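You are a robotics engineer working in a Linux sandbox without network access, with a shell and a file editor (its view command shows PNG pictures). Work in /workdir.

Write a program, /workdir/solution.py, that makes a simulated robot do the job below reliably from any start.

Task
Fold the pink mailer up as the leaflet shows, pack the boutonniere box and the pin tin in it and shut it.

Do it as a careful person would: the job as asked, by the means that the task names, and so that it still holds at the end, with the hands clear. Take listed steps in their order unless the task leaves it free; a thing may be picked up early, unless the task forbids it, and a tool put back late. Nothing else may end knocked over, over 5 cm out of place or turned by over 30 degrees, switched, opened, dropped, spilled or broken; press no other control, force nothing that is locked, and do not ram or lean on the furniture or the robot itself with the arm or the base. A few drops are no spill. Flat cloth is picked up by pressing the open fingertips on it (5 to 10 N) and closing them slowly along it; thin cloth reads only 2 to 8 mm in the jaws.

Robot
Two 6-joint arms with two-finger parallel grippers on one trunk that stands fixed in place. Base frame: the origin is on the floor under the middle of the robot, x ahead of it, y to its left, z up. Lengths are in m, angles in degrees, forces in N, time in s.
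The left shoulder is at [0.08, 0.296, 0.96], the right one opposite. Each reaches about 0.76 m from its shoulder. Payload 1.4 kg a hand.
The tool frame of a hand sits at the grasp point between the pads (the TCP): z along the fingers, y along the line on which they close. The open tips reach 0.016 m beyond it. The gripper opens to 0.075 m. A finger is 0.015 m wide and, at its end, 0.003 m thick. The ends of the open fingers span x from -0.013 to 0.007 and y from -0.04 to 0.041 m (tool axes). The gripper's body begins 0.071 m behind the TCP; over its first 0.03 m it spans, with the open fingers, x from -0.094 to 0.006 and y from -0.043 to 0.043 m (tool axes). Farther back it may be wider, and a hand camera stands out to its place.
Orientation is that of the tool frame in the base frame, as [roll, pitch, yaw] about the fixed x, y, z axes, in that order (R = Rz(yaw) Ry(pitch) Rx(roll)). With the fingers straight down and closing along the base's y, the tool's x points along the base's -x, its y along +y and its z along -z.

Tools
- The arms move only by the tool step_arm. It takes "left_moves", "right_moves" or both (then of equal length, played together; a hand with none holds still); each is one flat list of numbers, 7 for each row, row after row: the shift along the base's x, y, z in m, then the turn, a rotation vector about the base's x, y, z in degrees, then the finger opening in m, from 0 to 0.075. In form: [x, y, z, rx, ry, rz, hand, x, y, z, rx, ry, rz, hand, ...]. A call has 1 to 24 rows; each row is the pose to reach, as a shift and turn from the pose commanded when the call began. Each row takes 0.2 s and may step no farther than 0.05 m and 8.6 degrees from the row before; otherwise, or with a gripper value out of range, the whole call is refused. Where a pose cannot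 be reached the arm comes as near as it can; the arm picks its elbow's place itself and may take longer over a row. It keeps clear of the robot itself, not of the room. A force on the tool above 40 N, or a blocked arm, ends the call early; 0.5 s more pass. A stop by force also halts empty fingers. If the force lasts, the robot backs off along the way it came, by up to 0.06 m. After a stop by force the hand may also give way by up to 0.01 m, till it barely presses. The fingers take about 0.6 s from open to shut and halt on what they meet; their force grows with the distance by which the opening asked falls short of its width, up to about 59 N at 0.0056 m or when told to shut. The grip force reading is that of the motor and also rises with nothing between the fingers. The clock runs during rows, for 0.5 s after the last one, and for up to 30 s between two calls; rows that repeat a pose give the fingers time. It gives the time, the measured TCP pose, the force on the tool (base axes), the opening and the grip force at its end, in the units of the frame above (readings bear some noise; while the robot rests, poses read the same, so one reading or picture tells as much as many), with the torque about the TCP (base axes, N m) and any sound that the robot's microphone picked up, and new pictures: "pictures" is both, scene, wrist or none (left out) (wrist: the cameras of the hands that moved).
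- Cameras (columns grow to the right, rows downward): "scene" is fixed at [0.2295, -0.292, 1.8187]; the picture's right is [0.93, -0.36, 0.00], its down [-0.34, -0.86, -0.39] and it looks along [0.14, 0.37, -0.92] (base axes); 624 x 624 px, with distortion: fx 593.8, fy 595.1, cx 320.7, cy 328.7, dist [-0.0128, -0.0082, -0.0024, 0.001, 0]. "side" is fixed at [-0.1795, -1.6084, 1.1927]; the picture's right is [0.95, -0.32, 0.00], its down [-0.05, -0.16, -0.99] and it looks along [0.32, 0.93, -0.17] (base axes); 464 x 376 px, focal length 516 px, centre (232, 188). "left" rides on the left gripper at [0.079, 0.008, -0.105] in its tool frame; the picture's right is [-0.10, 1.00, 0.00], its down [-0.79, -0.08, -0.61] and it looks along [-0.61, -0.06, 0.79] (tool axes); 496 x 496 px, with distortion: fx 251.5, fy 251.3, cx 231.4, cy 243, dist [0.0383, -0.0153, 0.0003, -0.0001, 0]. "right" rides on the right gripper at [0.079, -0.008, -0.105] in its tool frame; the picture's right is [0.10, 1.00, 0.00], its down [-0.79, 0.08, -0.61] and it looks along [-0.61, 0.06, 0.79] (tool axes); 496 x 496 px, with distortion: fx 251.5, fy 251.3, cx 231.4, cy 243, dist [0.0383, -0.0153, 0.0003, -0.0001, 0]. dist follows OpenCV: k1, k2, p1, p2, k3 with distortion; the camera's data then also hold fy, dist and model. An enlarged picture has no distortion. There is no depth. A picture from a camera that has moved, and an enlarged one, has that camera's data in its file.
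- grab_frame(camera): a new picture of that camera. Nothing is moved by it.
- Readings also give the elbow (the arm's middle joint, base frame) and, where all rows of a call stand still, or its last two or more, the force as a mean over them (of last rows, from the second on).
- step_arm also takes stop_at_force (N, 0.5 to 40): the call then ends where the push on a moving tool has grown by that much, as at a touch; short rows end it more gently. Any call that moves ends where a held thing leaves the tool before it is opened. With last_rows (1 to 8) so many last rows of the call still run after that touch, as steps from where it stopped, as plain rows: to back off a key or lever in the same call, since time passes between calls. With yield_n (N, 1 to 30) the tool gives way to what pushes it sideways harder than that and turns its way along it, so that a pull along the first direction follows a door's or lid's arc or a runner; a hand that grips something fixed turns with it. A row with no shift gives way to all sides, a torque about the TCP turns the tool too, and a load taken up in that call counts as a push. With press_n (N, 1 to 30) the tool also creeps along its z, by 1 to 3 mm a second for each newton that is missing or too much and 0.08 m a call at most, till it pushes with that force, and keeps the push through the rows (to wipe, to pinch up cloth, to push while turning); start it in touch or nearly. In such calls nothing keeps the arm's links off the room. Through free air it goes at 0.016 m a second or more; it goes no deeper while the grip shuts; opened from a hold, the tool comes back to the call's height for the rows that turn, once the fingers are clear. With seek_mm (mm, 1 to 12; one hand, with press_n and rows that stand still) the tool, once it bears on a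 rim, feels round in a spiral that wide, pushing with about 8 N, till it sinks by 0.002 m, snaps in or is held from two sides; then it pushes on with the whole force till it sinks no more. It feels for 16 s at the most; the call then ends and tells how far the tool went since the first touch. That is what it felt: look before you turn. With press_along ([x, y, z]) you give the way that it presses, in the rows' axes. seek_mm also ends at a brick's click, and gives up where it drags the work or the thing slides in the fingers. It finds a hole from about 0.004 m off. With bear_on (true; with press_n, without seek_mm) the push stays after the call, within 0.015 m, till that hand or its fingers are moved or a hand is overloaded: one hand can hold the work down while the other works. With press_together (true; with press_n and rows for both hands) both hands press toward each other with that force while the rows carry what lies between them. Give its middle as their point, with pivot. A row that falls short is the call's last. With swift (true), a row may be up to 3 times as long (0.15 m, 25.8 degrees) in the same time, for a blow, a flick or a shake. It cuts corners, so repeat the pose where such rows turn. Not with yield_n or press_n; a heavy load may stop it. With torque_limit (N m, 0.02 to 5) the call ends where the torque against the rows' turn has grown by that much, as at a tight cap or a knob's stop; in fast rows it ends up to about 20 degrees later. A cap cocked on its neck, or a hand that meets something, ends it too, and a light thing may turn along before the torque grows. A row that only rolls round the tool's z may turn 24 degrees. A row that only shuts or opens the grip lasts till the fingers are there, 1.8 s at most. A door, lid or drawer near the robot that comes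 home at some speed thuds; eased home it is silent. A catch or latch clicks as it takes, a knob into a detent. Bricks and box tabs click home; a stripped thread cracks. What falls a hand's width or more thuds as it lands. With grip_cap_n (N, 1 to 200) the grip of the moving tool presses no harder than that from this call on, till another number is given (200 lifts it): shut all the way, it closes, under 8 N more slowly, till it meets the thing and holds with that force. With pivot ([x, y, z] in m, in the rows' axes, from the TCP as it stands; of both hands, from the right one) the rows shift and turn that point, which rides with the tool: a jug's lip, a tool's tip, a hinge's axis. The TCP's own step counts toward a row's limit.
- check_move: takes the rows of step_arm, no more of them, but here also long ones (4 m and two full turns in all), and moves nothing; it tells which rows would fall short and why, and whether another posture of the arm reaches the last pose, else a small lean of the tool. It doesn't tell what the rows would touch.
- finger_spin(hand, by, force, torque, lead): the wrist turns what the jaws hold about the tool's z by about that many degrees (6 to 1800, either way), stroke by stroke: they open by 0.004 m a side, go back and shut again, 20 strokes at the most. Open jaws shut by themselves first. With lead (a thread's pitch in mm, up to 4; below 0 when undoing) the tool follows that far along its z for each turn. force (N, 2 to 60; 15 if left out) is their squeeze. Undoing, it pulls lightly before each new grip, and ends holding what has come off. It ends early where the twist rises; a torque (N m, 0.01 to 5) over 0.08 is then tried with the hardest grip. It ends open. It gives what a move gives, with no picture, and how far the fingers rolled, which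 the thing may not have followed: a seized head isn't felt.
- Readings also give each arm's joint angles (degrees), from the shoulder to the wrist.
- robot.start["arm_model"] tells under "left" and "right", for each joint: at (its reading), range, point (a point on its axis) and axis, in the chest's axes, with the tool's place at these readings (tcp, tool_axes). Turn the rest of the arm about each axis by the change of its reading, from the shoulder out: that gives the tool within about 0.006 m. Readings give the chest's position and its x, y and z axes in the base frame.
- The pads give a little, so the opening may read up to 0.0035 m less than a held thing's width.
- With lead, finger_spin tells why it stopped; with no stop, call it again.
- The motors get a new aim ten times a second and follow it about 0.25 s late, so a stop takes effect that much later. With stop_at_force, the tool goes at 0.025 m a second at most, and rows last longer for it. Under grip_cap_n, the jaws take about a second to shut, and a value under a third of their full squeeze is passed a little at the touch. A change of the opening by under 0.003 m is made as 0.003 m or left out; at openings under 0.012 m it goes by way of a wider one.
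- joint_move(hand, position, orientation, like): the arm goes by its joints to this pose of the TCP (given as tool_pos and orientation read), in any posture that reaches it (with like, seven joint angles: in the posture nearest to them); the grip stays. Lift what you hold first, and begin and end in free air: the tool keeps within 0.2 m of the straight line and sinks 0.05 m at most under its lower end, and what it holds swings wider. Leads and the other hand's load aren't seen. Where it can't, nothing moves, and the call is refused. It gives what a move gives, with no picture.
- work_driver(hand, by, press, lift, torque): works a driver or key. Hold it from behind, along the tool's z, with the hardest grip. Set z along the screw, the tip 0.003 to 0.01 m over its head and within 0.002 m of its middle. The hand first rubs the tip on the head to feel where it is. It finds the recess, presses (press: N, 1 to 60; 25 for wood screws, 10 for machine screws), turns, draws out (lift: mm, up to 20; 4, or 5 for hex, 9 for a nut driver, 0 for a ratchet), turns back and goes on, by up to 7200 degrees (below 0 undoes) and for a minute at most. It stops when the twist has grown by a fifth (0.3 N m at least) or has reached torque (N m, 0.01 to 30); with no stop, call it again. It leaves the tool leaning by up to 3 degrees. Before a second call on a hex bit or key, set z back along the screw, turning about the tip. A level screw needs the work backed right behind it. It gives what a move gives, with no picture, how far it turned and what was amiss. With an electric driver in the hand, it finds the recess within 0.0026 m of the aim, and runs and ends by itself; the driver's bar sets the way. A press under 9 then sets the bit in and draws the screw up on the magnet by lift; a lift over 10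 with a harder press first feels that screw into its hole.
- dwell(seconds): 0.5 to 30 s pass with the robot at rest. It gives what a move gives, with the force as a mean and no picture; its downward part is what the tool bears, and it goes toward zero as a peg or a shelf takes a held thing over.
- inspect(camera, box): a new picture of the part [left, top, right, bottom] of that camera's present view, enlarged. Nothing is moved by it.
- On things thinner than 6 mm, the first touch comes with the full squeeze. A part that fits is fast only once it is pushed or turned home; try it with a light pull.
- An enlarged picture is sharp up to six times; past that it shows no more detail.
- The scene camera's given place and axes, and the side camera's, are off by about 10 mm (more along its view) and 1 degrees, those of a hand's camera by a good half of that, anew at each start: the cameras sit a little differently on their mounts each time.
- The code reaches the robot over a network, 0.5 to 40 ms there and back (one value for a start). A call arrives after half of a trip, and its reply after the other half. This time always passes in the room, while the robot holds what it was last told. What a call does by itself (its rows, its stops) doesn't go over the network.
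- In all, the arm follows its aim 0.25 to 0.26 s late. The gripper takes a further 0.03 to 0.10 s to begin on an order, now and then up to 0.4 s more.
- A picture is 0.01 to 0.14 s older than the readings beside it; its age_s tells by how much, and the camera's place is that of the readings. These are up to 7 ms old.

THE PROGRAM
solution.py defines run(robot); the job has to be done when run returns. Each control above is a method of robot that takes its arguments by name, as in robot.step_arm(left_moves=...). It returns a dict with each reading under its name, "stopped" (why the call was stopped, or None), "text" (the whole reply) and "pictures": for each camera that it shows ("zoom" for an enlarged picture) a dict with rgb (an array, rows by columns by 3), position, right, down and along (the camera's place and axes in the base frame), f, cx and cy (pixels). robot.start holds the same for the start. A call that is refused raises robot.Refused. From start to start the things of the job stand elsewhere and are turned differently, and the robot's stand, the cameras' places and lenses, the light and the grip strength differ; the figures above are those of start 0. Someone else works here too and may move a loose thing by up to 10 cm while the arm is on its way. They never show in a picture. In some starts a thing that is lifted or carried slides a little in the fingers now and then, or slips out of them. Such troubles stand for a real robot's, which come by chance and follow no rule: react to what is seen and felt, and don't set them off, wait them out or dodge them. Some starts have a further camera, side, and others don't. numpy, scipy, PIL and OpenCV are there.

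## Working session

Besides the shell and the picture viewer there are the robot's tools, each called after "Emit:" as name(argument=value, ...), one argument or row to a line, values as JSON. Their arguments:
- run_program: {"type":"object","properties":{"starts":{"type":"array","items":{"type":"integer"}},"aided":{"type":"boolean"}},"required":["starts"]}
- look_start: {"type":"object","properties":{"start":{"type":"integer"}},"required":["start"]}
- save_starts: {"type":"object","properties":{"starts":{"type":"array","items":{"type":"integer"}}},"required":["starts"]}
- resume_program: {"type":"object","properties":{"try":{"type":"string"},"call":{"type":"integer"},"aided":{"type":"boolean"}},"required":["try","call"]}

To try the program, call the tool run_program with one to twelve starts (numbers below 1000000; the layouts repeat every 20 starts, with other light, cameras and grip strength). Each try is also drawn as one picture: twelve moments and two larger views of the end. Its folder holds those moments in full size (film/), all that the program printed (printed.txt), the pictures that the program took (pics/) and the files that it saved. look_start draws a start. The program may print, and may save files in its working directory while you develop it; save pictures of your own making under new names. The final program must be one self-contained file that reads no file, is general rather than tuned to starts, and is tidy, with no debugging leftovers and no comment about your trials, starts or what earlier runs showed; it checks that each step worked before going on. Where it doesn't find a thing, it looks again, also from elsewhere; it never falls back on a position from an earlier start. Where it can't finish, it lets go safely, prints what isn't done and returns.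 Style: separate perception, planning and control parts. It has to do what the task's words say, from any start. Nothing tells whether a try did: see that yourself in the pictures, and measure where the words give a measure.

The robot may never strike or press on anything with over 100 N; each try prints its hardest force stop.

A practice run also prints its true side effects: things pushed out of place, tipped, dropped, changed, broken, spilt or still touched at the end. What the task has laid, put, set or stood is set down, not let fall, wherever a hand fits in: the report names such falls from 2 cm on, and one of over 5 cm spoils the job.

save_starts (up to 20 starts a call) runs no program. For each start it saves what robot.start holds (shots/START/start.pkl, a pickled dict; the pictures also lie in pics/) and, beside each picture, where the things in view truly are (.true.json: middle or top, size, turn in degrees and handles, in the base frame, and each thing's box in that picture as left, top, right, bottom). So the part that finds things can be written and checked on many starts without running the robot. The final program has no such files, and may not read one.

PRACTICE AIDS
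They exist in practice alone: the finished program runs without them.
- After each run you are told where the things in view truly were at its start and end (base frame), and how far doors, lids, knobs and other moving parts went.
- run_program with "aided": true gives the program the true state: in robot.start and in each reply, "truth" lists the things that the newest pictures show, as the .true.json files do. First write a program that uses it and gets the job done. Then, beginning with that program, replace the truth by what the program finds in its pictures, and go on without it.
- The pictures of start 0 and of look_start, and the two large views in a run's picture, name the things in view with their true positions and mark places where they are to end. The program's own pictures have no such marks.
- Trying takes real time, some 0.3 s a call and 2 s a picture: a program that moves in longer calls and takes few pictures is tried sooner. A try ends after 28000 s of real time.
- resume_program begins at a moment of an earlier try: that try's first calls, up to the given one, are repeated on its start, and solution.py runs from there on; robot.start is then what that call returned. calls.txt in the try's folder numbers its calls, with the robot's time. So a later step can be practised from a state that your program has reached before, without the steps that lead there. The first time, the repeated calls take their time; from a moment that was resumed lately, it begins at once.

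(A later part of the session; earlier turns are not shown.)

```bash
cd /workdir; ls; ls runs | tail -30; cat runs/078_start41/printed.txt; cat runs/078_start41/calls.txt | cut -c1-220 | tail -62
```

```text
__pycache__
a1.txt
a2.txt
a3.txt
a4.txt
angles.pkl
build.py
cal14.pkl
cal3.pkl
calfit.py
calfit2.py
clear.py
dev.py
dv.py
e1.py
e2.py
ed.py
exp.py
fit14.pkl
fit3.pkl
geo.py
gr.py
h2.py
l2.sh
l3.sh
last.sh
lay.py
lg.sh
lib.py
mk
mk.sh
mock.py
model.py
mont.py
ops.py
p1.py
p2.py
p3.py
p4.py
p5.py
p6.py
p7.py
p8.py
pics
rect.py
remap.py
runs
search.py
shots
snap.py
solution.py
src
src_069
src_070
src_073
src_076
src_078
start0
t.py
t2.py
t3.py
t_a2.py
t_arr.py
t_be.py
t_bl.py
t_bl2.py
t_blk.py
t_box.py
t_f.py
t_fore.py
t_fore2.py
t_g.py
t_hold.py
t_hold2.py
t_k.py
t_mv.py
t_o.py
t_r.py
t_reach.py
t_s.py
t_s2.py
t_tin.py
t_v.py
t_w.py
t_w2.py
t_w3.py
t_w4.py
t_w5.py
tips.py
top.py
unused.py
v
vis0.py
wrap.py
076_start29
076_start30
076_start31
076_start33
076_start35
076_start39
077_start20
077_start21
077_start22
077_start26
077_start27
077_start28
077_start32
077_start33
077_start34
077_start36
077_start37
077_start39
078_start40
078_start41
078_start42
078_start43
078_start44
078_start45
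078_start47
078_start48
078_start52
078_start57
078_start58
078_start59
Stopped: the boutonniere box is out of reach. Not done: slide the mailer before the robot; lift the lid; loosen the walls from the table; fold up the back wall; fold up the front wall; fold in the first two ears; fold in the other ears and roll the first side wall; roll the second side wall; pack the boutonniere box; pack the pin tin; fold in the lid's wings; tuck in and shut the lid
1 3.2 s step_arm
2 3.2 s grab_frame
3 3.5 s inspect
4 6.4 s step_arm
5 7.7 s step_arm
6 9.3 s step_arm
7 11.2 s step_arm
8 14.4 s step_arm
9 16.0 s step_arm
10 17.6 s step_arm
11 20.3 s step_arm
12 20.7 s inspect
13 20.7 s grab_frame
14 20.7 s inspect
15 29.9 s step_arm
16 30.8 s step_arm
17 30.9 s grab_frame
18 32.5 s step_arm
19 33.2 s step_arm
20 33.9 s step_arm
21 34.6 s step_arm
22 35.5 s step_arm
23 36.3 s step_arm
24 37.0 s step_arm
25 37.7 s step_arm
26 38.4 s step_arm
27 39.1 s step_arm
28 39.9 s step_arm
29 40.6 s step_arm
30 41.3 s step_arm
31 42.0 s step_arm
32 46.9 s step_arm
33 50.3 s step_arm
34 50.3 s inspect
35 50.4 s grab_frame
36 53.9 s step_arm
37 54.8 s step_arm
38 54.8 s grab_frame
39 56.5 s step_arm
40 57.2 s step_arm
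41 58.0 s step_arm
42 58.9 s step_arm
43 59.6 s step_arm
44 60.3 s step_arm
45 61.0 s step_arm
46 61.8 s step_arm
47 62.5 s step_arm
48 63.2 s step_arm
49 63.9 s step_arm
50 64.6 s step_arm
51 65.4 s step_arm
52 70.3 s step_arm
53 73.6 s step_arm
54 73.6 s inspect
55 73.7 s grab_frame
56 75.3 s step_arm
57 76.0 s step_arm
58 76.8 s step_arm
```

```bash
cd /workdir; cat runs/078_start45/printed.txt; cat runs/078_start45/calls.txt | cut -c1-200; ls runs/078_start45/pics
```

```text
Stopped: the pin tin is not to be seen. Not done: find the mailer; slide the mailer before the robot; lift the lid; loosen the walls from the table; fold up the back wall; fold up the front wall; fold in the first two ears; fold in the other ears and roll the first side wall; roll the second side wall; pack the boutonniere box; pack the pin tin; fold in the lid's wings; tuck in and shut the lid
1 3.0 s step_arm
2 3.0 s grab_frame
3 3.2 s inspect
4 6.2 s step_arm
5 7.5 s step_arm
6 9.1 s step_arm
7 11.0 s step_arm
8 14.2 s step_arm
9 15.8 s step_arm
10 17.4 s step_arm
11 20.3 s step_arm
12 20.6 s grab_frame
13 25.7 s step_arm
14 25.7 s grab_frame
15 28.7 s step_arm
16 30.0 s step_arm
17 30.0 s grab_frame
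18 31.0 s step_arm
19 31.7 s step_arm
20 32.5 s step_arm
21 32.5 s grab_frame
22 34.2 s step_arm
23 34.2 s grab_frame
24 37.8 s step_arm
25 38.5 s step_arm
26 39.2 s step_arm
000_left.json
000_left.png
000_right.json
000_right.png
000_scene.json
000_scene.png
000_side.json
000_side.png
002_scene.json
002_scene.png
003_zoom.json
003_zoom.png
005_left.json
005_left.png
005_right.json
005_right.png
006_left.json
006_left.png
006_right.json
006_right.png
008_left.json
008_left.png
008_right.json
008_right.png
009_left.json
009_left.png
009_right.json
009_right.png
011_left.json
011_left.png
011_right.json
011_right.png
012_left.json
012_left.png
012_right.json
012_right.png
015_scene.json
015_scene.png
018_scene.json
018_scene.png
021_left.json
021_left.png
026_left.json
026_left.png
028_left.json
028_left.png
```

```bash
cd /workdir; grep -n "def \|^class " src/e_job.py; grep -n "def \|^class " src/b_percept.py
```

```text
8:class Unfinished(Exception):
12:class OutOfReach(Unfinished):
16:class Hands:
19:    def __init__(self, robot):
24:    def angle(self, hinge):
27:    def about(self, hinge, doubt):
30:    def picture(self, camera):
33:    def look(self, *hands, shift=2.5, **doubts):
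36:    def glance(self, hand, shift=0.7, **doubts):
39:    def withdraw(self, *hands):
50:    def approach(self, hand, aim, height=150.0):
60:    def holding(self, hand, aim, force, lead_in=25.0, height=150.0):
72:    def pressing(self, hand, aim, force):
82:    def back_off(self, *hands):
89:    def achieve(self, what, hand, act, check, good, enough=None, tries=3):
105:    def bend(self, what, hand, act, hinge, doubt, good, enough, **others):
111:class Job(Hands):
112:    def __init__(self, robot):
116:    def steps(self):
135:    def stand_aside(self):
142:    def come_in(self):
145:    def calibrate(self):
160:    def survey(self):
187:    def seek(self, camera, thing, middle, span):
192:    def locate(self, thing):
211:    def holds(self, thing):
214:    def pick(self, thing, backs, least=-25):
259:    def draw_in(self, thing, aim, way):
274:    def set_down(self, thing, aim, frame=None):
288:    def park(self, thing, spot):
299:    def pack(self, thing):
321:    def carry_in(self, thing, grip):
340:    def prise(self, flap, good=17):
345:        def act():
349:            def at(roll, width, jaws, force=20):
372:    def scoop(self, flap, back):
376:        def at(u, *shift):
385:    def drag(self, slide):
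402:    def lies_at(self, goal, shift, turn):
405:    def position(self):
421:    def swing_lid(self, top, seconds, rest):
435:    def lift_lid(self):
441:        def lift():
465:    def bring_out(self, x, shift, turn):
476:    def loosen_walls(self):
481:    def back_wall(self):
491:    def front_wall(self):
494:        def act():
514:    def front_gripped(self, hand):
528:    def recentre(self, offset=WORLD, shift=18, turn=6):
543:    def base_held(self, hand):
546:    def ear(self, hand, wall):
549:        def act():
563:    def first_ears(self):
570:    def flatten_wing(self, hand):
573:        def act():
583:        def check():
590:    def square_walls(self, hand):
595:        def set_back():
614:        def check_back():
618:        def push_front():
619:            def at(a):
634:    def side_wall(self, hand):
639:        def folds():
642:        def stand_up():
652:        def crease():
665:        def roll():
679:        def check_roll():
689:        def latched():
692:        def check_crease():
712:    def near(self, hand, aim):
719:    def latch(self, hand, astride):
744:    def top_held(self, hand):
748:    def first_side(self):
757:    def second_side(self):
765:    def wings(self):
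771:            def act():
787:    def shut(self):
790:        def crease_tuck():
810:        def swing():
824:        def press():
825:            def at(a):
836:        def check_swing():
857:    def find_again(self):
871:    def do(self, step):
885:def run(robot):
8:def read_arm(reply, hand):
15:def sample(image, uv):
22:class View:
25:    def __init__(self, camera, picture, reply):
52:    def carried(self, reply):
61:    def local(self, points):
64:    def project(self, points):
75:    def holds(self, uv, border=3):
78:    def pull(self, points, normals):
84:    def from_above(self, image, xs, ys, z=TABLE):
89:    def cast(self, points, z=TABLE):
95:class Outline:
100:    def __init__(self):
125:    def _along(hinge, p, q):
129:    def _irregular(name, point):
134:    def _hits(self, frames, eye, points, skip, margin):
147:    def edges(self, frames, view, panels=None):
191:def find_steps(view, uv, normals, band, reach):
211:def find_fingertip(view, uv, radius=20, zoom=4):
227:class Belief:
235:    def __init__(self, chains):
242:    def clone(self):
247:    def adopt(self, other):
253:    def angles(self):
257:    def pose(self):
260:    def frames(self, x):
264:    def _parts(self, hand, x):
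267:    def _nearness(self, hand, q):
270:    def true_tool(self, hand, q, p, R, x=None):
280:    def command(self, hand, goal, goal_axes, q=None, rounds=3):
289:    def place(self, view, x=None):
304:        def turns(about, spin):
307:        def shifts(ways):
318:    def _reset(self, index, value, spread):
322:    def expect(self, hinge, angle, spread):
325:    def expect_pose(self, pose, shift, turn):
329:    def loosen(self, shift=0.0, turn=0.0, **hinges):
335:    def spread(self, hinge):
339:    def _renew_local(self, view):
351:    def _model(self, view, x, panels=None):
364:    def see(self, view, panels=None):
398:    def _support(self, views, x, names):
416:    def update(self, views, doubtful):
437:    def see_fingertips(self, views):
458:    def search(self, view, turns):
479:def find_thing(view, thing, middle, span, floor=0.0):
489:    def mean(image, mask):
492:    def likeness(image, pattern):
513:def fit_thing(view, thing, pose, floor):
532:class Room:
538:    def __init__(self, view, covers):
556:    def bare_at(self, z, covers):
563:    def flowers(self, covers):
574:    def distances(self, free):
579:    def paint(self, grid, points, grow=0.0):
585:    def read(self, grid, points):
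589:    def clearance(self, points):
598:class Mishap(Exception):
602:class Lost(Mishap):
606:class Eyes:
609:    def __init__(self, robot, belief):
613:    def whole(self, camera, reply):
619:    def close(self, camera, points, reply):
633:    def look(self, reply, cameras, shift, doubts):
650:    def rethink(self, prior, views, ranges, loose):
653:        def fitted(start, doubtful):
658:        def merit(rival):
662:        def widened(hinges):
```

View /workdir/runs/078_start45/pics/015_scene.png

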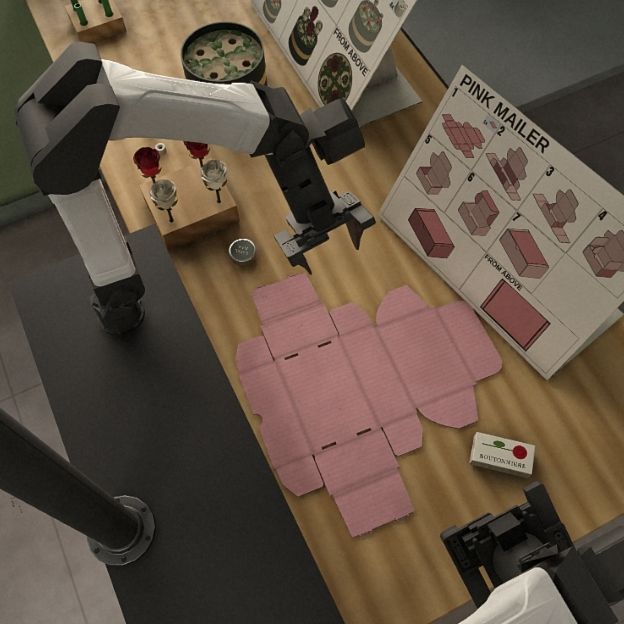

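View /workdir/runs/078_start41/film.png

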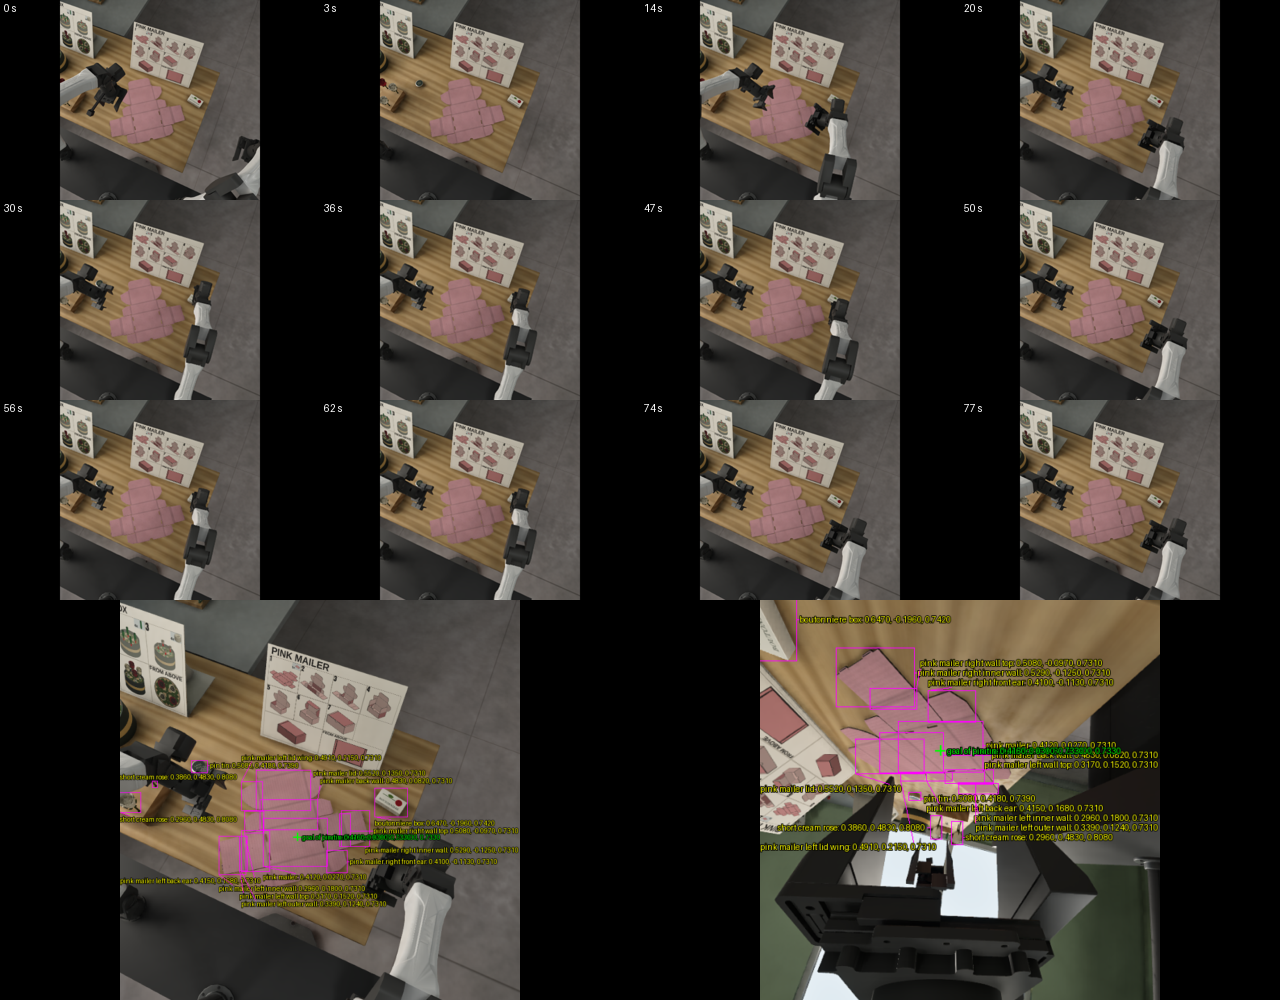

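```bash
cd /workdir; sed -n 135,340p src/e_job.py
```

```text
    def stand_aside(self):
        ways = {}
        for hand, s in SIDE.items():
            p, R, _ = self.arms.sent[hand]
            ways[hand] = [(vec(*p[:2], max(p[2], 965)), R, OPEN), (vec(170, 600 * s, 990), rz(60 * s) @ DOWN, OPEN)]
        self.arms.play(ways)

    def come_in(self):
        self.arms.play({hand: [(vec(360, 200 * s, 970), DOWN, OPEN)] for hand, s in SIDE.items()})

    def calibrate(self):
        """Show both hands' cameras the blank from several postures. Returns how well it fitted."""
        views = {hand: [] for hand in SIDE}
        for x, y, z, jaws, lean in [(360, 140, 130, jaws_across, (0, 0)), (420, 120, 70, jaws_across, (25, 10)),
                                    (400, 160, 90, jaws_across, (5, 45)), (420, 120, 150, jaws_along, (45, 0)),
                                    (360, 140, 70, jaws_along, (25, 25)), (380, 160, 70, jaws_along, (5, 0))]:
            self.arms.play({hand: [(*Aim(vec(x, y * s, z), jaws(hand, *lean)).tool(WORLD), OPEN)] * 2
                            for hand, s in SIDE.items()}, picture=True)
            for hand in SIDE:
                views[hand].append(View(hand, self.arms.reply["pictures"][hand], self.arms.reply))
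        for hand in SIDE:
            self.belief.see_fingertips(views[hand])
        shares = [[self.belief.see(view) for view in pair] for pair in zip(*views.values())]
        return np.median(shares, 0).min()

    def survey(self):
        blank = self.belief.clone()
        for _ in range(3):
            self.belief.adopt(blank)
            self.stand_aside()
            scene = self.picture("scene")
            self.belief.expect_pose(vec(400, 0, 0), 50, 20)
            self.belief.expect_pose(self.belief.search(scene, range(-180, 180, 5)), 12, 3)
            share = self.belief.see(scene)
            self.look(shift=0)
            self.come_in()
            if share > 0.4 and self.calibrate() > 0.5:
                break
            self.withdraw(*SIDE)
        else:
            raise Unfinished("the flat mailer is not to be seen")
        self.withdraw(*SIDE)
        self.belief.place(scene)
        covers = [to_world(self.belief.pose, corner_points(name)) for name in NAMES]
        for thing in (BOX, TIN):
            self.places[thing] = find_thing(scene, thing, (450, 60), (320, 480))
            if self.places[thing] is None:
                self.locate(thing)
            covers.append(thing_points(thing, self.places[thing]))
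        self.planner = Planner(self.belief, Room(scene, covers))
        self.look(*SIDE)

    def seek(self, camera, thing, middle, span):
        """A thing's place in a new picture, or None. What looks like it among the flowers is not it."""
        place, room = find_thing(self.picture(camera), thing, middle, span), self.planner and self.planner.room
        return None if place is None or room and room.read(room.distance, place) < -8 else place

    def locate(self, thing):
        """Find the box or the tin on the table: as the arms stand, with them aside, then by hand."""
        hand, table = thing.packer, ((450, 60), (320, 480))
        place = self.seek("scene", thing, *table)
        if place is None:
            self.stand_aside()
            place = self.seek("scene", thing, *table)
            self.come_in()
            for x, y in ((400, 300), (500, 300), (400, 150)):
                if place is None:
                    self.arms.move(hand, [Aim(vec(x, y * SIDE[hand], 230), jaws_across(hand), OPEN)] * 2, WORLD)
                    place = self.seek(hand, thing, (x + 40, y * SIDE[hand]), (200, 200))
            self.withdraw(*SIDE)
        if place is None:
            raise Unfinished(f"the {thing.name} is not to be seen")
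        self.places[thing] = place

    # ---- Carrying the box and the tin

    def holds(self, thing):
        return abs(self.arms.width(thing.packer) - thing.width) < 5

    def pick(self, thing, backs, least=-25):
        """Take a thing from the table with one of some leans back, in a grasp that leaves at least
        so much room, and lift it a little. Returns the grasp and its lean back. Where the hand's
        camera cannot make the thing out, a second look from above has to do."""
        hand, arms, checked, draws = thing.packer, self.arms, False, 0
        for _ in range(7):
            place, card = self.places[thing], raised(self.belief.pose, self.belief.angles)
            choices = [choice for choice in self.planner.grasps(thing, place, backs, card)[:5] if choice[0] > least]
            drawing = None if choices and choices[0][0] > 12 else self.planner.drawing(thing, place, card)
            if drawing and draws < 2:
                self.draw_in(thing, *drawing)
                draws += 1
                continue
            if not choices:
                self.withdraw(hand)
                raise OutOfReach(f"the {thing.name} is out of reach")
            reached = (c for c in choices if arms.can_reach(hand, grasp(thing, place, *c[1:]), 175, WORLD))
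            _, yaw, back = next(reached, choices[0])
            above = grasp(thing, place, yaw, back).plus(0, 0, 55)
            arms.over(hand, above, 175, WORLD)
            arms.move(hand, [above] * 2, WORLD)
            view = self.picture(hand)
            self.belief.see(view)
            seen = find_thing(view, thing, place[:2], (50, 50))
            if seen is None and checked:
                seen = place
            if seen is not None:
                self.places[thing], turn = seen, wrap(seen[2] - place[2], 180)
                if norm(seen[:2] - place[:2]) > 25 or abs(turn) > 15:
                    continue
                aim = grasp(thing, seen, yaw + turn, back)
                arms.move(hand, [aim.plus(0, 0, 35), aim.plus(0, 0, 6)], WORLD, step=12)
                arms.settle(hand, aim, WORLD)
                arms.jaws(hand, thing.width - 16, 15)
                aim = aim._replace(jaws=thing.width - 16)
                if self.holds(thing):
                    arms.move(hand, [aim.plus(0, 0, 18)], WORLD, step=10)
                if self.holds(thing):
                    return aim, back
                arms.jaws(hand, OPEN)
            self.withdraw(hand)
            self.locate(thing)
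            checked = norm(self.places[thing][:2] - place[:2]) < 8
        raise Unfinished(f"the {thing.name} could not be picked up")

    def draw_in(self, thing, aim, way):
        """Press the fingertips on a thing that lies too far out, and draw it nearer."""
        hand, arms = thing.packer, self.arms
        arms.over(hand, aim.plus(0, 0, 30), 120, WORLD)
        arms.move(hand, [aim.plus(0, 0, 30)] * 2, WORLD)
        place = self.places[thing]
        seen = self.seek(hand, thing, place[:2], (50, 50))
        off = vec(0, 0, 0) if seen is None else vec(*(seen - place)[:2], 0)
        aim = arms.touch(hand, aim.plus(*off), WORLD)
        pressed, eased = aim.pushing((0, 0, -8)), aim.plus(*way * 0.9)
        arms.move(hand, [pressed, pressed.plus(*way), eased, eased.plus(0, 0, 35)], WORLD, step=8)
        self.withdraw(hand)
        self.look()
        self.locate(thing)

    def set_down(self, thing, aim, frame=None):
        """Lower a carried thing and let go. Returns whether it was still in the fingers."""
        hand, arms = thing.packer, self.arms
        aim = aim._replace(jaws=thing.width - 16)
        if self.holds(thing):
            arms.resync(hand)
            arms.move(hand, [aim.plus(0, 0, 12)], frame, step=12)
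            arms.settle(hand, aim.plus(0, 0, 1), frame)
        held = self.holds(thing)
        arms.jaws(hand, thing.width + 8)
        arms.move(hand, [aim.opened(thing.width + 8).plus(0, 0, 85)], frame, step=12)
        self.withdraw(hand)
        return held

    def park(self, thing, spot):
        """Move a thing out of the way of the folding, to where it can be packed from."""
        hand = thing.packer
        backs = [back for back in (-25, 0, 20, 35) if self.planner.grasps(thing, spot, [back])[0][0] > 0]
        aim, back = self.pick(thing, backs or [35])
        end = grasp(thing, spot, self.planner.grasps(thing, spot, [back])[0][1], back)._replace(jaws=aim.jaws)
        self.arms.move(hand, [aim.plus(0, 0, 22), end.plus(0, 0, 22)], WORLD, step=20, turn=6)
        self.places[thing] = spot
        if not self.set_down(thing, end, WORLD):
            self.locate(thing)

    def pack(self, thing):
        """A thing that has no good grasp where it lies is first set down at a handier place."""
        for attempt in range(5):
            place = self.places[thing]
            self.recentre(self.planner.way_for(thing, place))
            try:
                aim, _ = self.pick(thing, [35], -6 if attempt < 3 else -25)
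            except OutOfReach:
                if norm(self.places[thing][:2] - place[:2]) < 20:
                    self.park(thing, next(self.planner.parking(thing), place))
                continue
            held = self.carry_in(thing, aim)
            scene = self.look()[0]
            if held:
                return
            seen = find_thing(scene, thing, self.belief.pose[:2], (40, 60), CARD)
            if seen is not None:
                self.stray = vec(*to_local(self.belief.pose, seen)[:2], seen[2] - self.belief.pose[2])
                return
            self.locate(thing)
        raise Unfinished(f"the {thing.name} is not in the mailer")

    def carry_in(self, thing, grip):
        """Bring a thing low beside the mailer, lift it over the wall and set it down inside.
        Returns whether it stayed in the fingers."""
        hand, arms, end = thing.packer, self.arms, berth(thing, self.stray)
        beside = end._replace(tip=vec(-8, 225 * SIDE[hand], thing.hold + 25))
        outward = max(0, 225 - SIDE[hand] * to_local(self.belief.pose, grip.tip)[1]) * SIDE[hand]
        way = [arms.row_for(hand, grip.plus(0, y, 25), WORLD) for y in (0, outward)]
        arms.play({hand: [*way, arms.row_for(hand, beside)]}, 20, 6)
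        self.look()
        if not self.holds(thing):
            arms.jaws(hand, OPEN)
            self.withdraw(hand)
            return False
        height = thing.hold + 83.5
        arms.move(hand, [beside.level(height), end.plus(-6, 0, 0).level(height)], step=20)
        return self.set_down(thing, end)

    # ---- Placing the flat blank

    def prise(self, flap, good=17):
```

```bash
cd /workdir; sed -n 479,632p src/b_percept.py; cat t_tin.py; cat wrap.py; cat dev.py
```

```text
def find_thing(view, thing, middle, span, floor=0.0):
    """Look for the box or the tin within span of a place, on the table or on the mailer's floor.
    Returns its x, y and yaw, or None."""
    cell, half = 2.0, 17 if thing.round else 33
    xs, ys = (np.arange(c - r - half * cell, c + r + half * cell, cell) for c, r in zip(middle, span))
    white, warm, light, ground = (
        view.from_above(image, xs, ys, TABLE + floor + thing.height)
        for image in (view.white, view.warm, view.light, view.pink if floor else view.wood))
    grid, best = np.moveaxis(np.mgrid[-half:half + 1, -half:half + 1], 0, -1) * cell, (0.0, None)

    def mean(image, mask):
        return cv2.matchTemplate(image, (mask / mask.sum()).astype(np.float32), cv2.TM_CCORR)

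    def likeness(image, pattern):
        return cv2.matchTemplate(image, pattern.astype(np.float32), cv2.TM_CCOEFF_NORMED).clip(0, 1)

    for yaw in [0] if thing.round else range(-90, 90, 6):
        if thing.round:
            out = norm(grid, 2) - thing.width / 2
            lid = likeness(light, np.interp(out, [-5, -2, 2], [0, 1.3, 0.8]))
            if view.hand:  # seen aslant, the dark lid may mirror the window
                lid = np.maximum(lid, likeness(warm, out > 0))
            match = np.sqrt(likeness(warm, out > 0) * lid) * (1 - mean(warm.clip(0, 1), out < -4))
        else:
            out = (np.abs(grid @ rz(yaw)[:2, :2]) - [thing.length / 2, thing.width / 2]).max(2)
            match = mean(white, out < -2) - mean(white, (out > 3) & (out < 12))
        match *= 0.3 + 0.7 * mean(ground, (out > 6) & (out < 16))
        _, score, _, (j, i) = cv2.minMaxLoc(match)
        if score > best[0]:
            best = (score, vec(xs[i + half], ys[j + half], yaw))
    need = 0.4 if view.hand or floor else 0.48 if thing.round else 0.6
    return fit_thing(view, thing, best[1], floor) if best[0] > need else None


def fit_thing(view, thing, pose, floor):
    """Refine a thing's place on the steps in brightness at its edges."""
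    if thing.round:
        (outer, out), inner = thing.rim(), thing.rim(-3.5)[0]
        points, ways = np.vstack([outer, inner]) + thing.height * UP, np.vstack([out, -out])
    else:
        rim, out = thing.rim()
        seen = ((to_local(pose, view.position) - rim) * out).sum(1) > 60
        points, ways = np.vstack([rim + thing.height * UP, rim[seen]]), np.vstack([out, out[seen]])
    for step in (3.0, 1.5, 0.5) if thing.round else (7.0, 3.0, 1.5, 0.5):
        tries = [pose + step * vec(i, j, k) for i in range(-3, 4) for j in range(-3, 4)
                 for k in ([0] if thing.round else (-1, 0, 1))]
        sides = [view.project(np.vstack([to_world(p, points + ways * d + floor * UP) for p in tries]))
                 for d in (-1 - step / 2, 1 + step / 2)]
        bright, dim = (sample(view.blue, uv) for uv in sides)
        pose = tries[(bright - dim).clip(-0.2, 0.8).reshape(len(tries), -1).sum(1).argmax()]
    return pose


class Room:
    """A map of the table from the scene camera. Wherever a ray ends on bare wood, it is free."""

    CELL, LOW, HIGH = 4.0, vec(0, -560), vec(960, 720)
    TALLEST, FLOWER_HEADS, LEAFLET_SLOPE = 165.0, 135.0, 0.52

    def __init__(self, view, covers):
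        """covers: convex sets of points for what lies on the table and is known already."""
        self.view = view
        self.xs, self.ys = (np.arange(low, high, self.CELL) for low, high in zip(self.LOW, self.HIGH))
        bare = cv2.morphologyEx(self.bare_at(TABLE, covers), cv2.MORPH_OPEN, np.ones((3, 3), np.uint8))
        rack = np.zeros_like(bare)
        for low, high in self.flowers(covers):
            self.paint(rack, view.cast(np.array([(x, y, z) for x in (low[0], high[0]) for y in (low[1], high[1])
                                                 for z in (TABLE, TABLE + self.FLOWER_HEADS)])))
        rack = cv2.morphologyEx(rack, cv2.MORPH_CLOSE, np.ones((13, 13), np.uint8)) > 0
        _, labels, stats, _ = cv2.connectedComponentsWithStats(bare)
        self.bare = labels == 1 + stats[1:, cv2.CC_STAT_AREA].argmax()
        self.right = np.median(self.ys[self.bare[self.bare.sum(1) > 100].argmax(1)])
        self.front = np.median(self.xs[self.bare[:, self.bare.sum(0) > 60].argmax(0)])
        beyond = (self.xs[:, None] < self.front + 20) | (self.ys[None] < self.right + 20)
        self.bare &= ~rack
        self.distance = self.distances(self.bare | beyond & ~rack)

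    def bare_at(self, z, covers):
        """The cells of a level plane through which bare wood or a known thing is seen."""
        bare = (self.view.from_above(self.view.bare, self.xs, self.ys, z) > 0.3).astype(np.uint8)
        for points in covers:
            self.paint(bare, self.view.cast(points, z), 10)
        return cv2.morphologyEx(bare, cv2.MORPH_CLOSE, np.ones((3, 3), np.uint8))

    def flowers(self, covers):
        """The rack looks like the table, but its flowers tell where it is: a square for each head."""
        z = TABLE + self.FLOWER_HEADS
        seen = self.view.from_above(np.ones_like(self.view.bare), self.xs, self.ys, z) > 0.9
        blobs = cv2.connectedComponentsWithStats((seen & (self.bare_at(z, covers) == 0)).astype(np.uint8))[2]
        for column, row, wide, high, area in blobs[1:]:
            size = self.CELL * vec(high, wide)
            middle = self.LOW + self.CELL * vec(row - 0.5, column - 0.5) + size / 2
            if middle[1] > 320 and 20 < area < 400:
                yield middle - np.maximum(size / 2 + 3, 28), middle + np.maximum(size / 2 + 3, 28)

    def distances(self, free):
        """Signed distance of each cell from what is not free."""
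        inside, outside_ = (cv2.distanceTransform(m.astype(np.uint8), cv2.DIST_L2, 5) for m in (free, ~free))
        return (inside - outside_) * self.CELL

    def paint(self, grid, points, grow=0.0):
        cells = np.round((points[:, :2] - self.LOW) / self.CELL).astype(np.int32)[:, ::-1]
        hull = cv2.convexHull(np.ascontiguousarray(cells))
        cv2.fillConvexPoly(grid, hull, 1)
        cv2.polylines(grid, [hull], True, 1, max(1, int(2 * grow / self.CELL)))

    def read(self, grid, points):
        cells = np.round((points[..., :2] - self.LOW) / self.CELL).astype(int).clip(0, np.array(grid.shape) - 1)
        return grid[cells[..., 0], cells[..., 1]]

    def clearance(self, points):
        """How far points stay from the rack, the flowers, the leaflet and all that is unseen."""
        seen = self.read(self.distance, self.view.cast(points))
        lean = np.where(points[:, 0] > 540, self.LEAFLET_SLOPE, 0) * (points[:, 2] - TABLE)
        below = self.read(self.distance, points - np.outer(lean, [1, 0, 0]))
        above = np.where(points[:, 1] > 330, points[:, 2] - TABLE - self.TALLEST, -np.inf)
        return np.maximum(np.maximum(seen, below), above)


class Mishap(Exception):
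    """Something went otherwise than planned; the robot can back off, look and try again."""


class Lost(Mishap):
    """The pictures do not fit the belief."""


class Eyes:
    """Takes pictures and hands them to the belief."""

    def __init__(self, robot, belief):
        self.robot, self.belief, self.fixed = robot, belief, {"L"}
        self.lenses = {name: View(name, robot.start["pictures"][name], robot.start) for name in ("scene", *SIDE)}

    def whole(self, camera, reply):
        """A new picture; reply holds the latest readings."""
        view = View(camera, self.robot.grab_frame(camera=camera)["pictures"][camera], reply)
        self.belief.place(view)
        return view

    def close(self, camera, points, reply):
        """A picture that is enlarged round some points, as far as that gains anything."""
        lens = self.lenses[camera].carried(reply)
        self.belief.place(lens)
        uv, size = lens.project(points).clip(0, lens.size), lens.size.min()
        half = max(np.ptp(uv, axis=0).max() * 0.55 + 14, size / 10)
        if half > 0.4 * size:
            return self.whole(camera, reply)
        u, v = ((uv.min(0) + uv.max(0)) / 2).clip(half, lens.size - half)
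        box = [int(u - half), int(v - half), int(u + half), int(v + half)]
        view = View(camera, self.robot.inspect(camera=camera, box=box)["pictures"]["zoom"], reply)
        self.belief.place(view)
        return view

from dv import *
import b_percept as B
rep={'left_orientation':[0,0,0],'left_joint angles':[0]*7,'left_tool_pos':[0,0,0],'left_width':.075}
for f,c in [('runs/070_start5/pics/889_left',(287,394)),('runs/070_start6/pics/044_left',(477,454)),('runs/070_start12/pics/050_left',(462,402)),('runs/070_start12/pics/059_left',(462,402)),('runs/070_start4/pics/863_left',(562,340))]:
    p=json.load(open(f+'.json')); p['rgb']=np.array(Image.open(f+'.png').convert('RGB')); v=View('left',p,rep)
    print(f,find_thing(v,TIN,c,(60,60)),c, 'elsewhere',find_thing(v,TIN,(c[0]+10,c[1]-110),(45,45)),find_thing(v,TIN,(c[0]+110,c[1]),(45,45)),find_thing(v,TIN,(c[0],c[1]+110),(45,45)))
import sys
sys.path.insert(0,'/workdir')
import dev
def run(robot):
    dev.run(robot)
"""dev harness: logs belief against truth, keeps checkpoints and looks"""
import sys,os,re,pickle,time,glob,traceback,inspect as insp,zlib
sys.path.insert(0,'/workdir/src'); sys.path.insert(0,'/workdir')
import numpy as np, cv2
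import e_job as E
from e_job import *
from lib import short
np.set_printoptions(suppress=True,linewidth=200,precision=1)
LOG=None
def log(*a):
    LOG.write(f"[{PX.n} t{PX.t:.0f}] "+' '.join(str(x) for x in a)+'\n'); LOG.flush()
def where(skip=2):
    return '>'.join([f.function for f in insp.stack()[skip:] if f.filename.endswith('e_job.py') and f.function not in('do','<lambda>','achieve','bend','look','glance')][::-1][-3:])
class Proxy:
    def __init__(s,robot,n=0): s.r=robot; s.start=robot.start; s.Refused=robot.Refused; s.n=n; s.t=robot.start.get('t',0); s.T={}; s.A={}; s.shots=[]; s.things={}; s.pose=None
    def __getattr__(s,k):
        if k.startswith('__'): raise AttributeError(k)
        f=getattr(s.r,k)
        def g(**a):
            s.n+=1
            try: r=f(**a)
            except s.Refused as e:
                log('REFUSED',k,str(e)[:200],where()); raise
            s.t=r.get('t',s.t)
            if k=='check_move':
                if 'fall short' in r['text']: log('check',r['text'][:150].replace('\n',' / '))
                return r
            odd=[l for l in r['text'].split('\n') if re.search('stopped in|can: row|heard',l)]
            if odd or r.get('stopped'):
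                msg=re.sub(r'.*as far as the arm can: row \d+ |short by','',' / '.join(odd))[-110:]; key=(re.sub(r'[\d.]+','',msg),where())
                if key!=s.__dict__.get('key') or s.n>s.kn+2 or r.get('stopped'): log('NOTE',str(r.get('stopped') or '')[:100],msg,where())
                s.key,s.kn=key,s.n
            if r.get('pictures') and 'truth' in r: s.track(r['truth'])
            if r.get('pictures'): s.shots.append((k,a.get('camera'),r))
            return r
        return g
    def track(s,truth):
        T={short(t['name'].replace('pink mailer ','')).replace('lid','L').replace('pink mailer','base'):t for t in truth}
        for k,v in T.items():
            if 'now' in v and k in PANELS: s.A[k]=v['now']
            if k in(BOX.name,TIN.name): s.things[k]=vec(v['centre'][0]*1000,v['centre'][1]*1000,v['yaw'],v['centre'][2]*1000-730)
        s.T=T
        def cen(k):
            P=np.array(PANELS[k][3]); c=(P.min(0)+P.max(0))/2
            return {'lW':(176.5,101),'rW':(176.5,-101),'lI':(0,192),'rI':(0,-192)}.get(k,(np.sign(c[0])*87.7,np.sign(c[1])*110) if k[-1]=='E' else c)
        ks=[k for k in T if k in PANELS and all(c in T for c in lineage(k))]
        if len(ks)<3:
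            if 'base' in T: s.pose=vec(*np.array(T['base']['centre'][:2])*1000,wrap(T['base']['yaw']+90))
            return
        A=np.array([on_panel(s.A,k,[*cen(k),1.5])[:2] for k in ks]); B=np.array([T[k]['centre'][:2] for k in ks])*1000
        a=A-A.mean(0); b=B-B.mean(0); th=np.degrees(np.arctan2((a[:,0]*b[:,1]-a[:,1]*b[:,0]).sum(),(a*b).sum()))
        s.pose=vec(*(B.mean(0)-rz(th)[:2,:2]@A.mean(0)),th)
def pack(r):
    r={k:v for k,v in r.items() if k not in('text',)}
    r['pictures']={k:{**p,'rgb':cv2.imencode('.png',p['rgb'])[1]} for k,p in r['pictures'].items()}; return r
def unpack(r):
    return {**r,'pictures':{k:{**p,'rgb':cv2.imdecode(p['rgb'],1)} for k,p in r['pictures'].items()}}
def report(b):
    A=b.angles; s=' '.join(f"{k}={A[k]:.0f}"+(f"({PX.A[k]:.0f}{'' if k in PX.T else '?'}{'!' if abs(PX.A[k]-A[k])>6 else ''})" if k in PX.A and abs(PX.A[k]-A[k])>1.5 else '') for k in HINGES if abs(A[k])>2.5 or abs(PX.A.get(k,0))>2.5)
    return f"{b.pose} d{b.pose-PX.pose if PX.pose is not None else ''} {s}"
PEEK=''; UPGRADE=None
def peek(hand):
    seen=set()
    for c in ('scene',hand): PX.r.Refused; PX.grab_frame(camera=c); seen|=set(PX.T)
    return ' '.join(f"{k}={PX.A[k]:.0f}" for k in HINGES if k in seen and abs(PX.A.get(k,0))>3)
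def patch():
    look0=Eyes.look; upd0=Belief.update; shares=[]
    def update(s,v,d):
        r=upd0(s,v,d); shares.append(np.round(np.array(r)*100).astype(int).tolist()); return r
    Belief.update=update
    def look(s,reply,cameras,shift,doubts):
        b=s.belief; pre=(b.x.copy(),b.P.copy(),dict(b.seen_at),set(s.fixed)); PX.shots=[]; shares.clear(); t=time.process_time()
        v=look0(s,reply,cameras,shift,doubts); t=time.process_time()-t
        log('look',where(),''.join(c[0] for c in cameras),*shares,report(b),f'cpu{t:.1f}')
        pickle.dump(dict(pre=pre,post=(b.x.copy(),b.P.copy()),reply={k:x for k,x in reply.items() if k!='pictures'},cameras=cameras,shift=shift,doubts=doubts,shots=[(k,c,pack(r)) for k,c,r in PX.shots],A=dict(PX.A),seen=set(PX.T),pose=PX.pose,where=where()),open(f'looks/{PX.n:04d}.pkl','wb'))
        return v
    Eyes.look=look
    touch0=Arms.touch
    def touch(s,hand,aim,frame=None):
        r=touch0(s,hand,aim,frame); log('touch',where(),hand[0],aim.tip,'tip',s.tip(hand,aim.finger),'F',s.reply[hand+'_wrist_force']); return r
    Arms.touch=touch
    jaws0=Arms.jaws
    def jaws(s,hand,width,cap=200):
        r=jaws0(s,hand,width,cap); log('jaws',where(),hand[0],width,cap,f'-> {r:.1f}',peek(hand) if PEEK and re.search(PEEK,where()) and width<10 else ''); return r
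    Arms.jaws=jaws
    fol0=Arms.follow
    def follow(s,hand,path,stations,**k):
        stations=list(stations); r=fol0(s,hand,path,stations,**k); a=path(stations[-1]); log('follow',where(),hand[0],'aim',a.tip,'tip',s.tip(hand,a.finger),'lead',r,'F',s.reply[hand+'_wrist_force']); return r
    Arms.follow=follow
    ft0=E.find_thing
    def find(view,thing,middle,span,floor=0.0):
        r=ft0(view,thing,middle,span,floor); log('find',where(),thing.name[:3],view.hand,r,'true',PX.things.get(thing.name)); return r
    E.find_thing=find
    bo0=Hands.back_off
    def back_off(s,*h):
        log('BACK OFF',h,where(),str(sys.exc_info()[1])[:100]); return bo0(s,*h)
    Hands.back_off=back_off
def sig(r): return ' '.join(f'{x:.2f}' for x in [r['t'],*r['left_joint angles'],*r['right_joint angles']])
def save(job,name):
    open(name[:-1]+'sig','w').write(sig(job.arms.reply))
    keep=job.arms.robot; job.arms.robot=job.eyes.robot=None; reply=job.arms.reply; job.arms.reply={k:v for k,v in reply.items() if k!='pictures'}
    open(name,'wb').write(zlib.compress(pickle.dumps((job,PX.n,PX.A,PX.things)),1)); job.arms.robot=job.eyes.robot=keep; job.arms.reply=reply
def load(name): return pickle.loads(zlib.decompress(open(name,'rb').read()))
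def run(robot,upto=99,resume=None,extra=None):
    """resume: (try folder, step index)"""
    global LOG,PX
    LOG=open('log.txt','w'); os.makedirs('looks',exist_ok=True); PX=Proxy(robot); patch(); first=0
    if robot.start.get('t',0)>0 and not resume:
        nums=lambda t:np.array(re.findall(r'-?[\d.]+',t),float); key=nums(sig(robot.start))
        f=min(sorted(glob.glob('/workdir/runs/*/ck*.sig')),key=lambda f:np.abs(nums(open(f).read())-key).sum()); resume=(os.path.basename(os.path.dirname(f)),int(re.findall(r'ck(\d+)',f)[-1]))
        print('resumed',resume)
    if resume:
        job,PX.n,PX.A,PX.things=load(f'/workdir/runs/{resume[0]}/ck{resume[1]}.z'); first=resume[1]; job.arms.robot=job.eyes.robot=PX
        if UPGRADE: UPGRADE(job)
    else: job=Job(PX)
    if extra: return extra(job)
    for i,(name,step) in list(enumerate(job.steps()))[first:]:
        if i>first or not resume: save(job,f'ck{i}.z')
        log('=====',i,name)
        if i>upto: break
        try: job.do(step)
        except (Unfinished,robot.Refused) as why:
            log('UNFINISHED',why); print('UNFINISHED',name,why); return
        except Exception:
            log('CRASH',traceback.format_exc()); print('CRASH',name,traceback.format_exc()[-400:]); return
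    log('END'); print('ok',report(job.belief))
def trace(pattern,cams=('scene',)):
    """after each move made inside matching steps, log the truth"""
    mv0=Arms.move
    def move(s,hand,aims,frame=None,**k):
        mv0(s,hand,aims,frame,**k)
        if re.search(pattern,where()):
            seen=set()
            for c in cams:
                r=PX.r.grab_frame(camera=c); PX.track(r['truth']); seen|=set(PX.T)
            log('T',hand[0],s.tip(hand).round(),'F',np.round(s.reply[hand+'_wrist_force']),np.round(s.reply[OTHER[hand]+'_wrist_force']),(PX.pose-s.belief.pose).round(),' '.join(f"{k}={PX.A[k]:.0f}" for k in HINGES if k in seen and abs(PX.A.get(k,0))>3 and k[1:]!='I'))
    Arms.move=move
def upgrade(job):
    job.stray=getattr(job,"stray",None)
    if job.planner and not hasattr(job.planner,'belief'): job.planner.belief=job.belief
UPGRADE=upgrade
```

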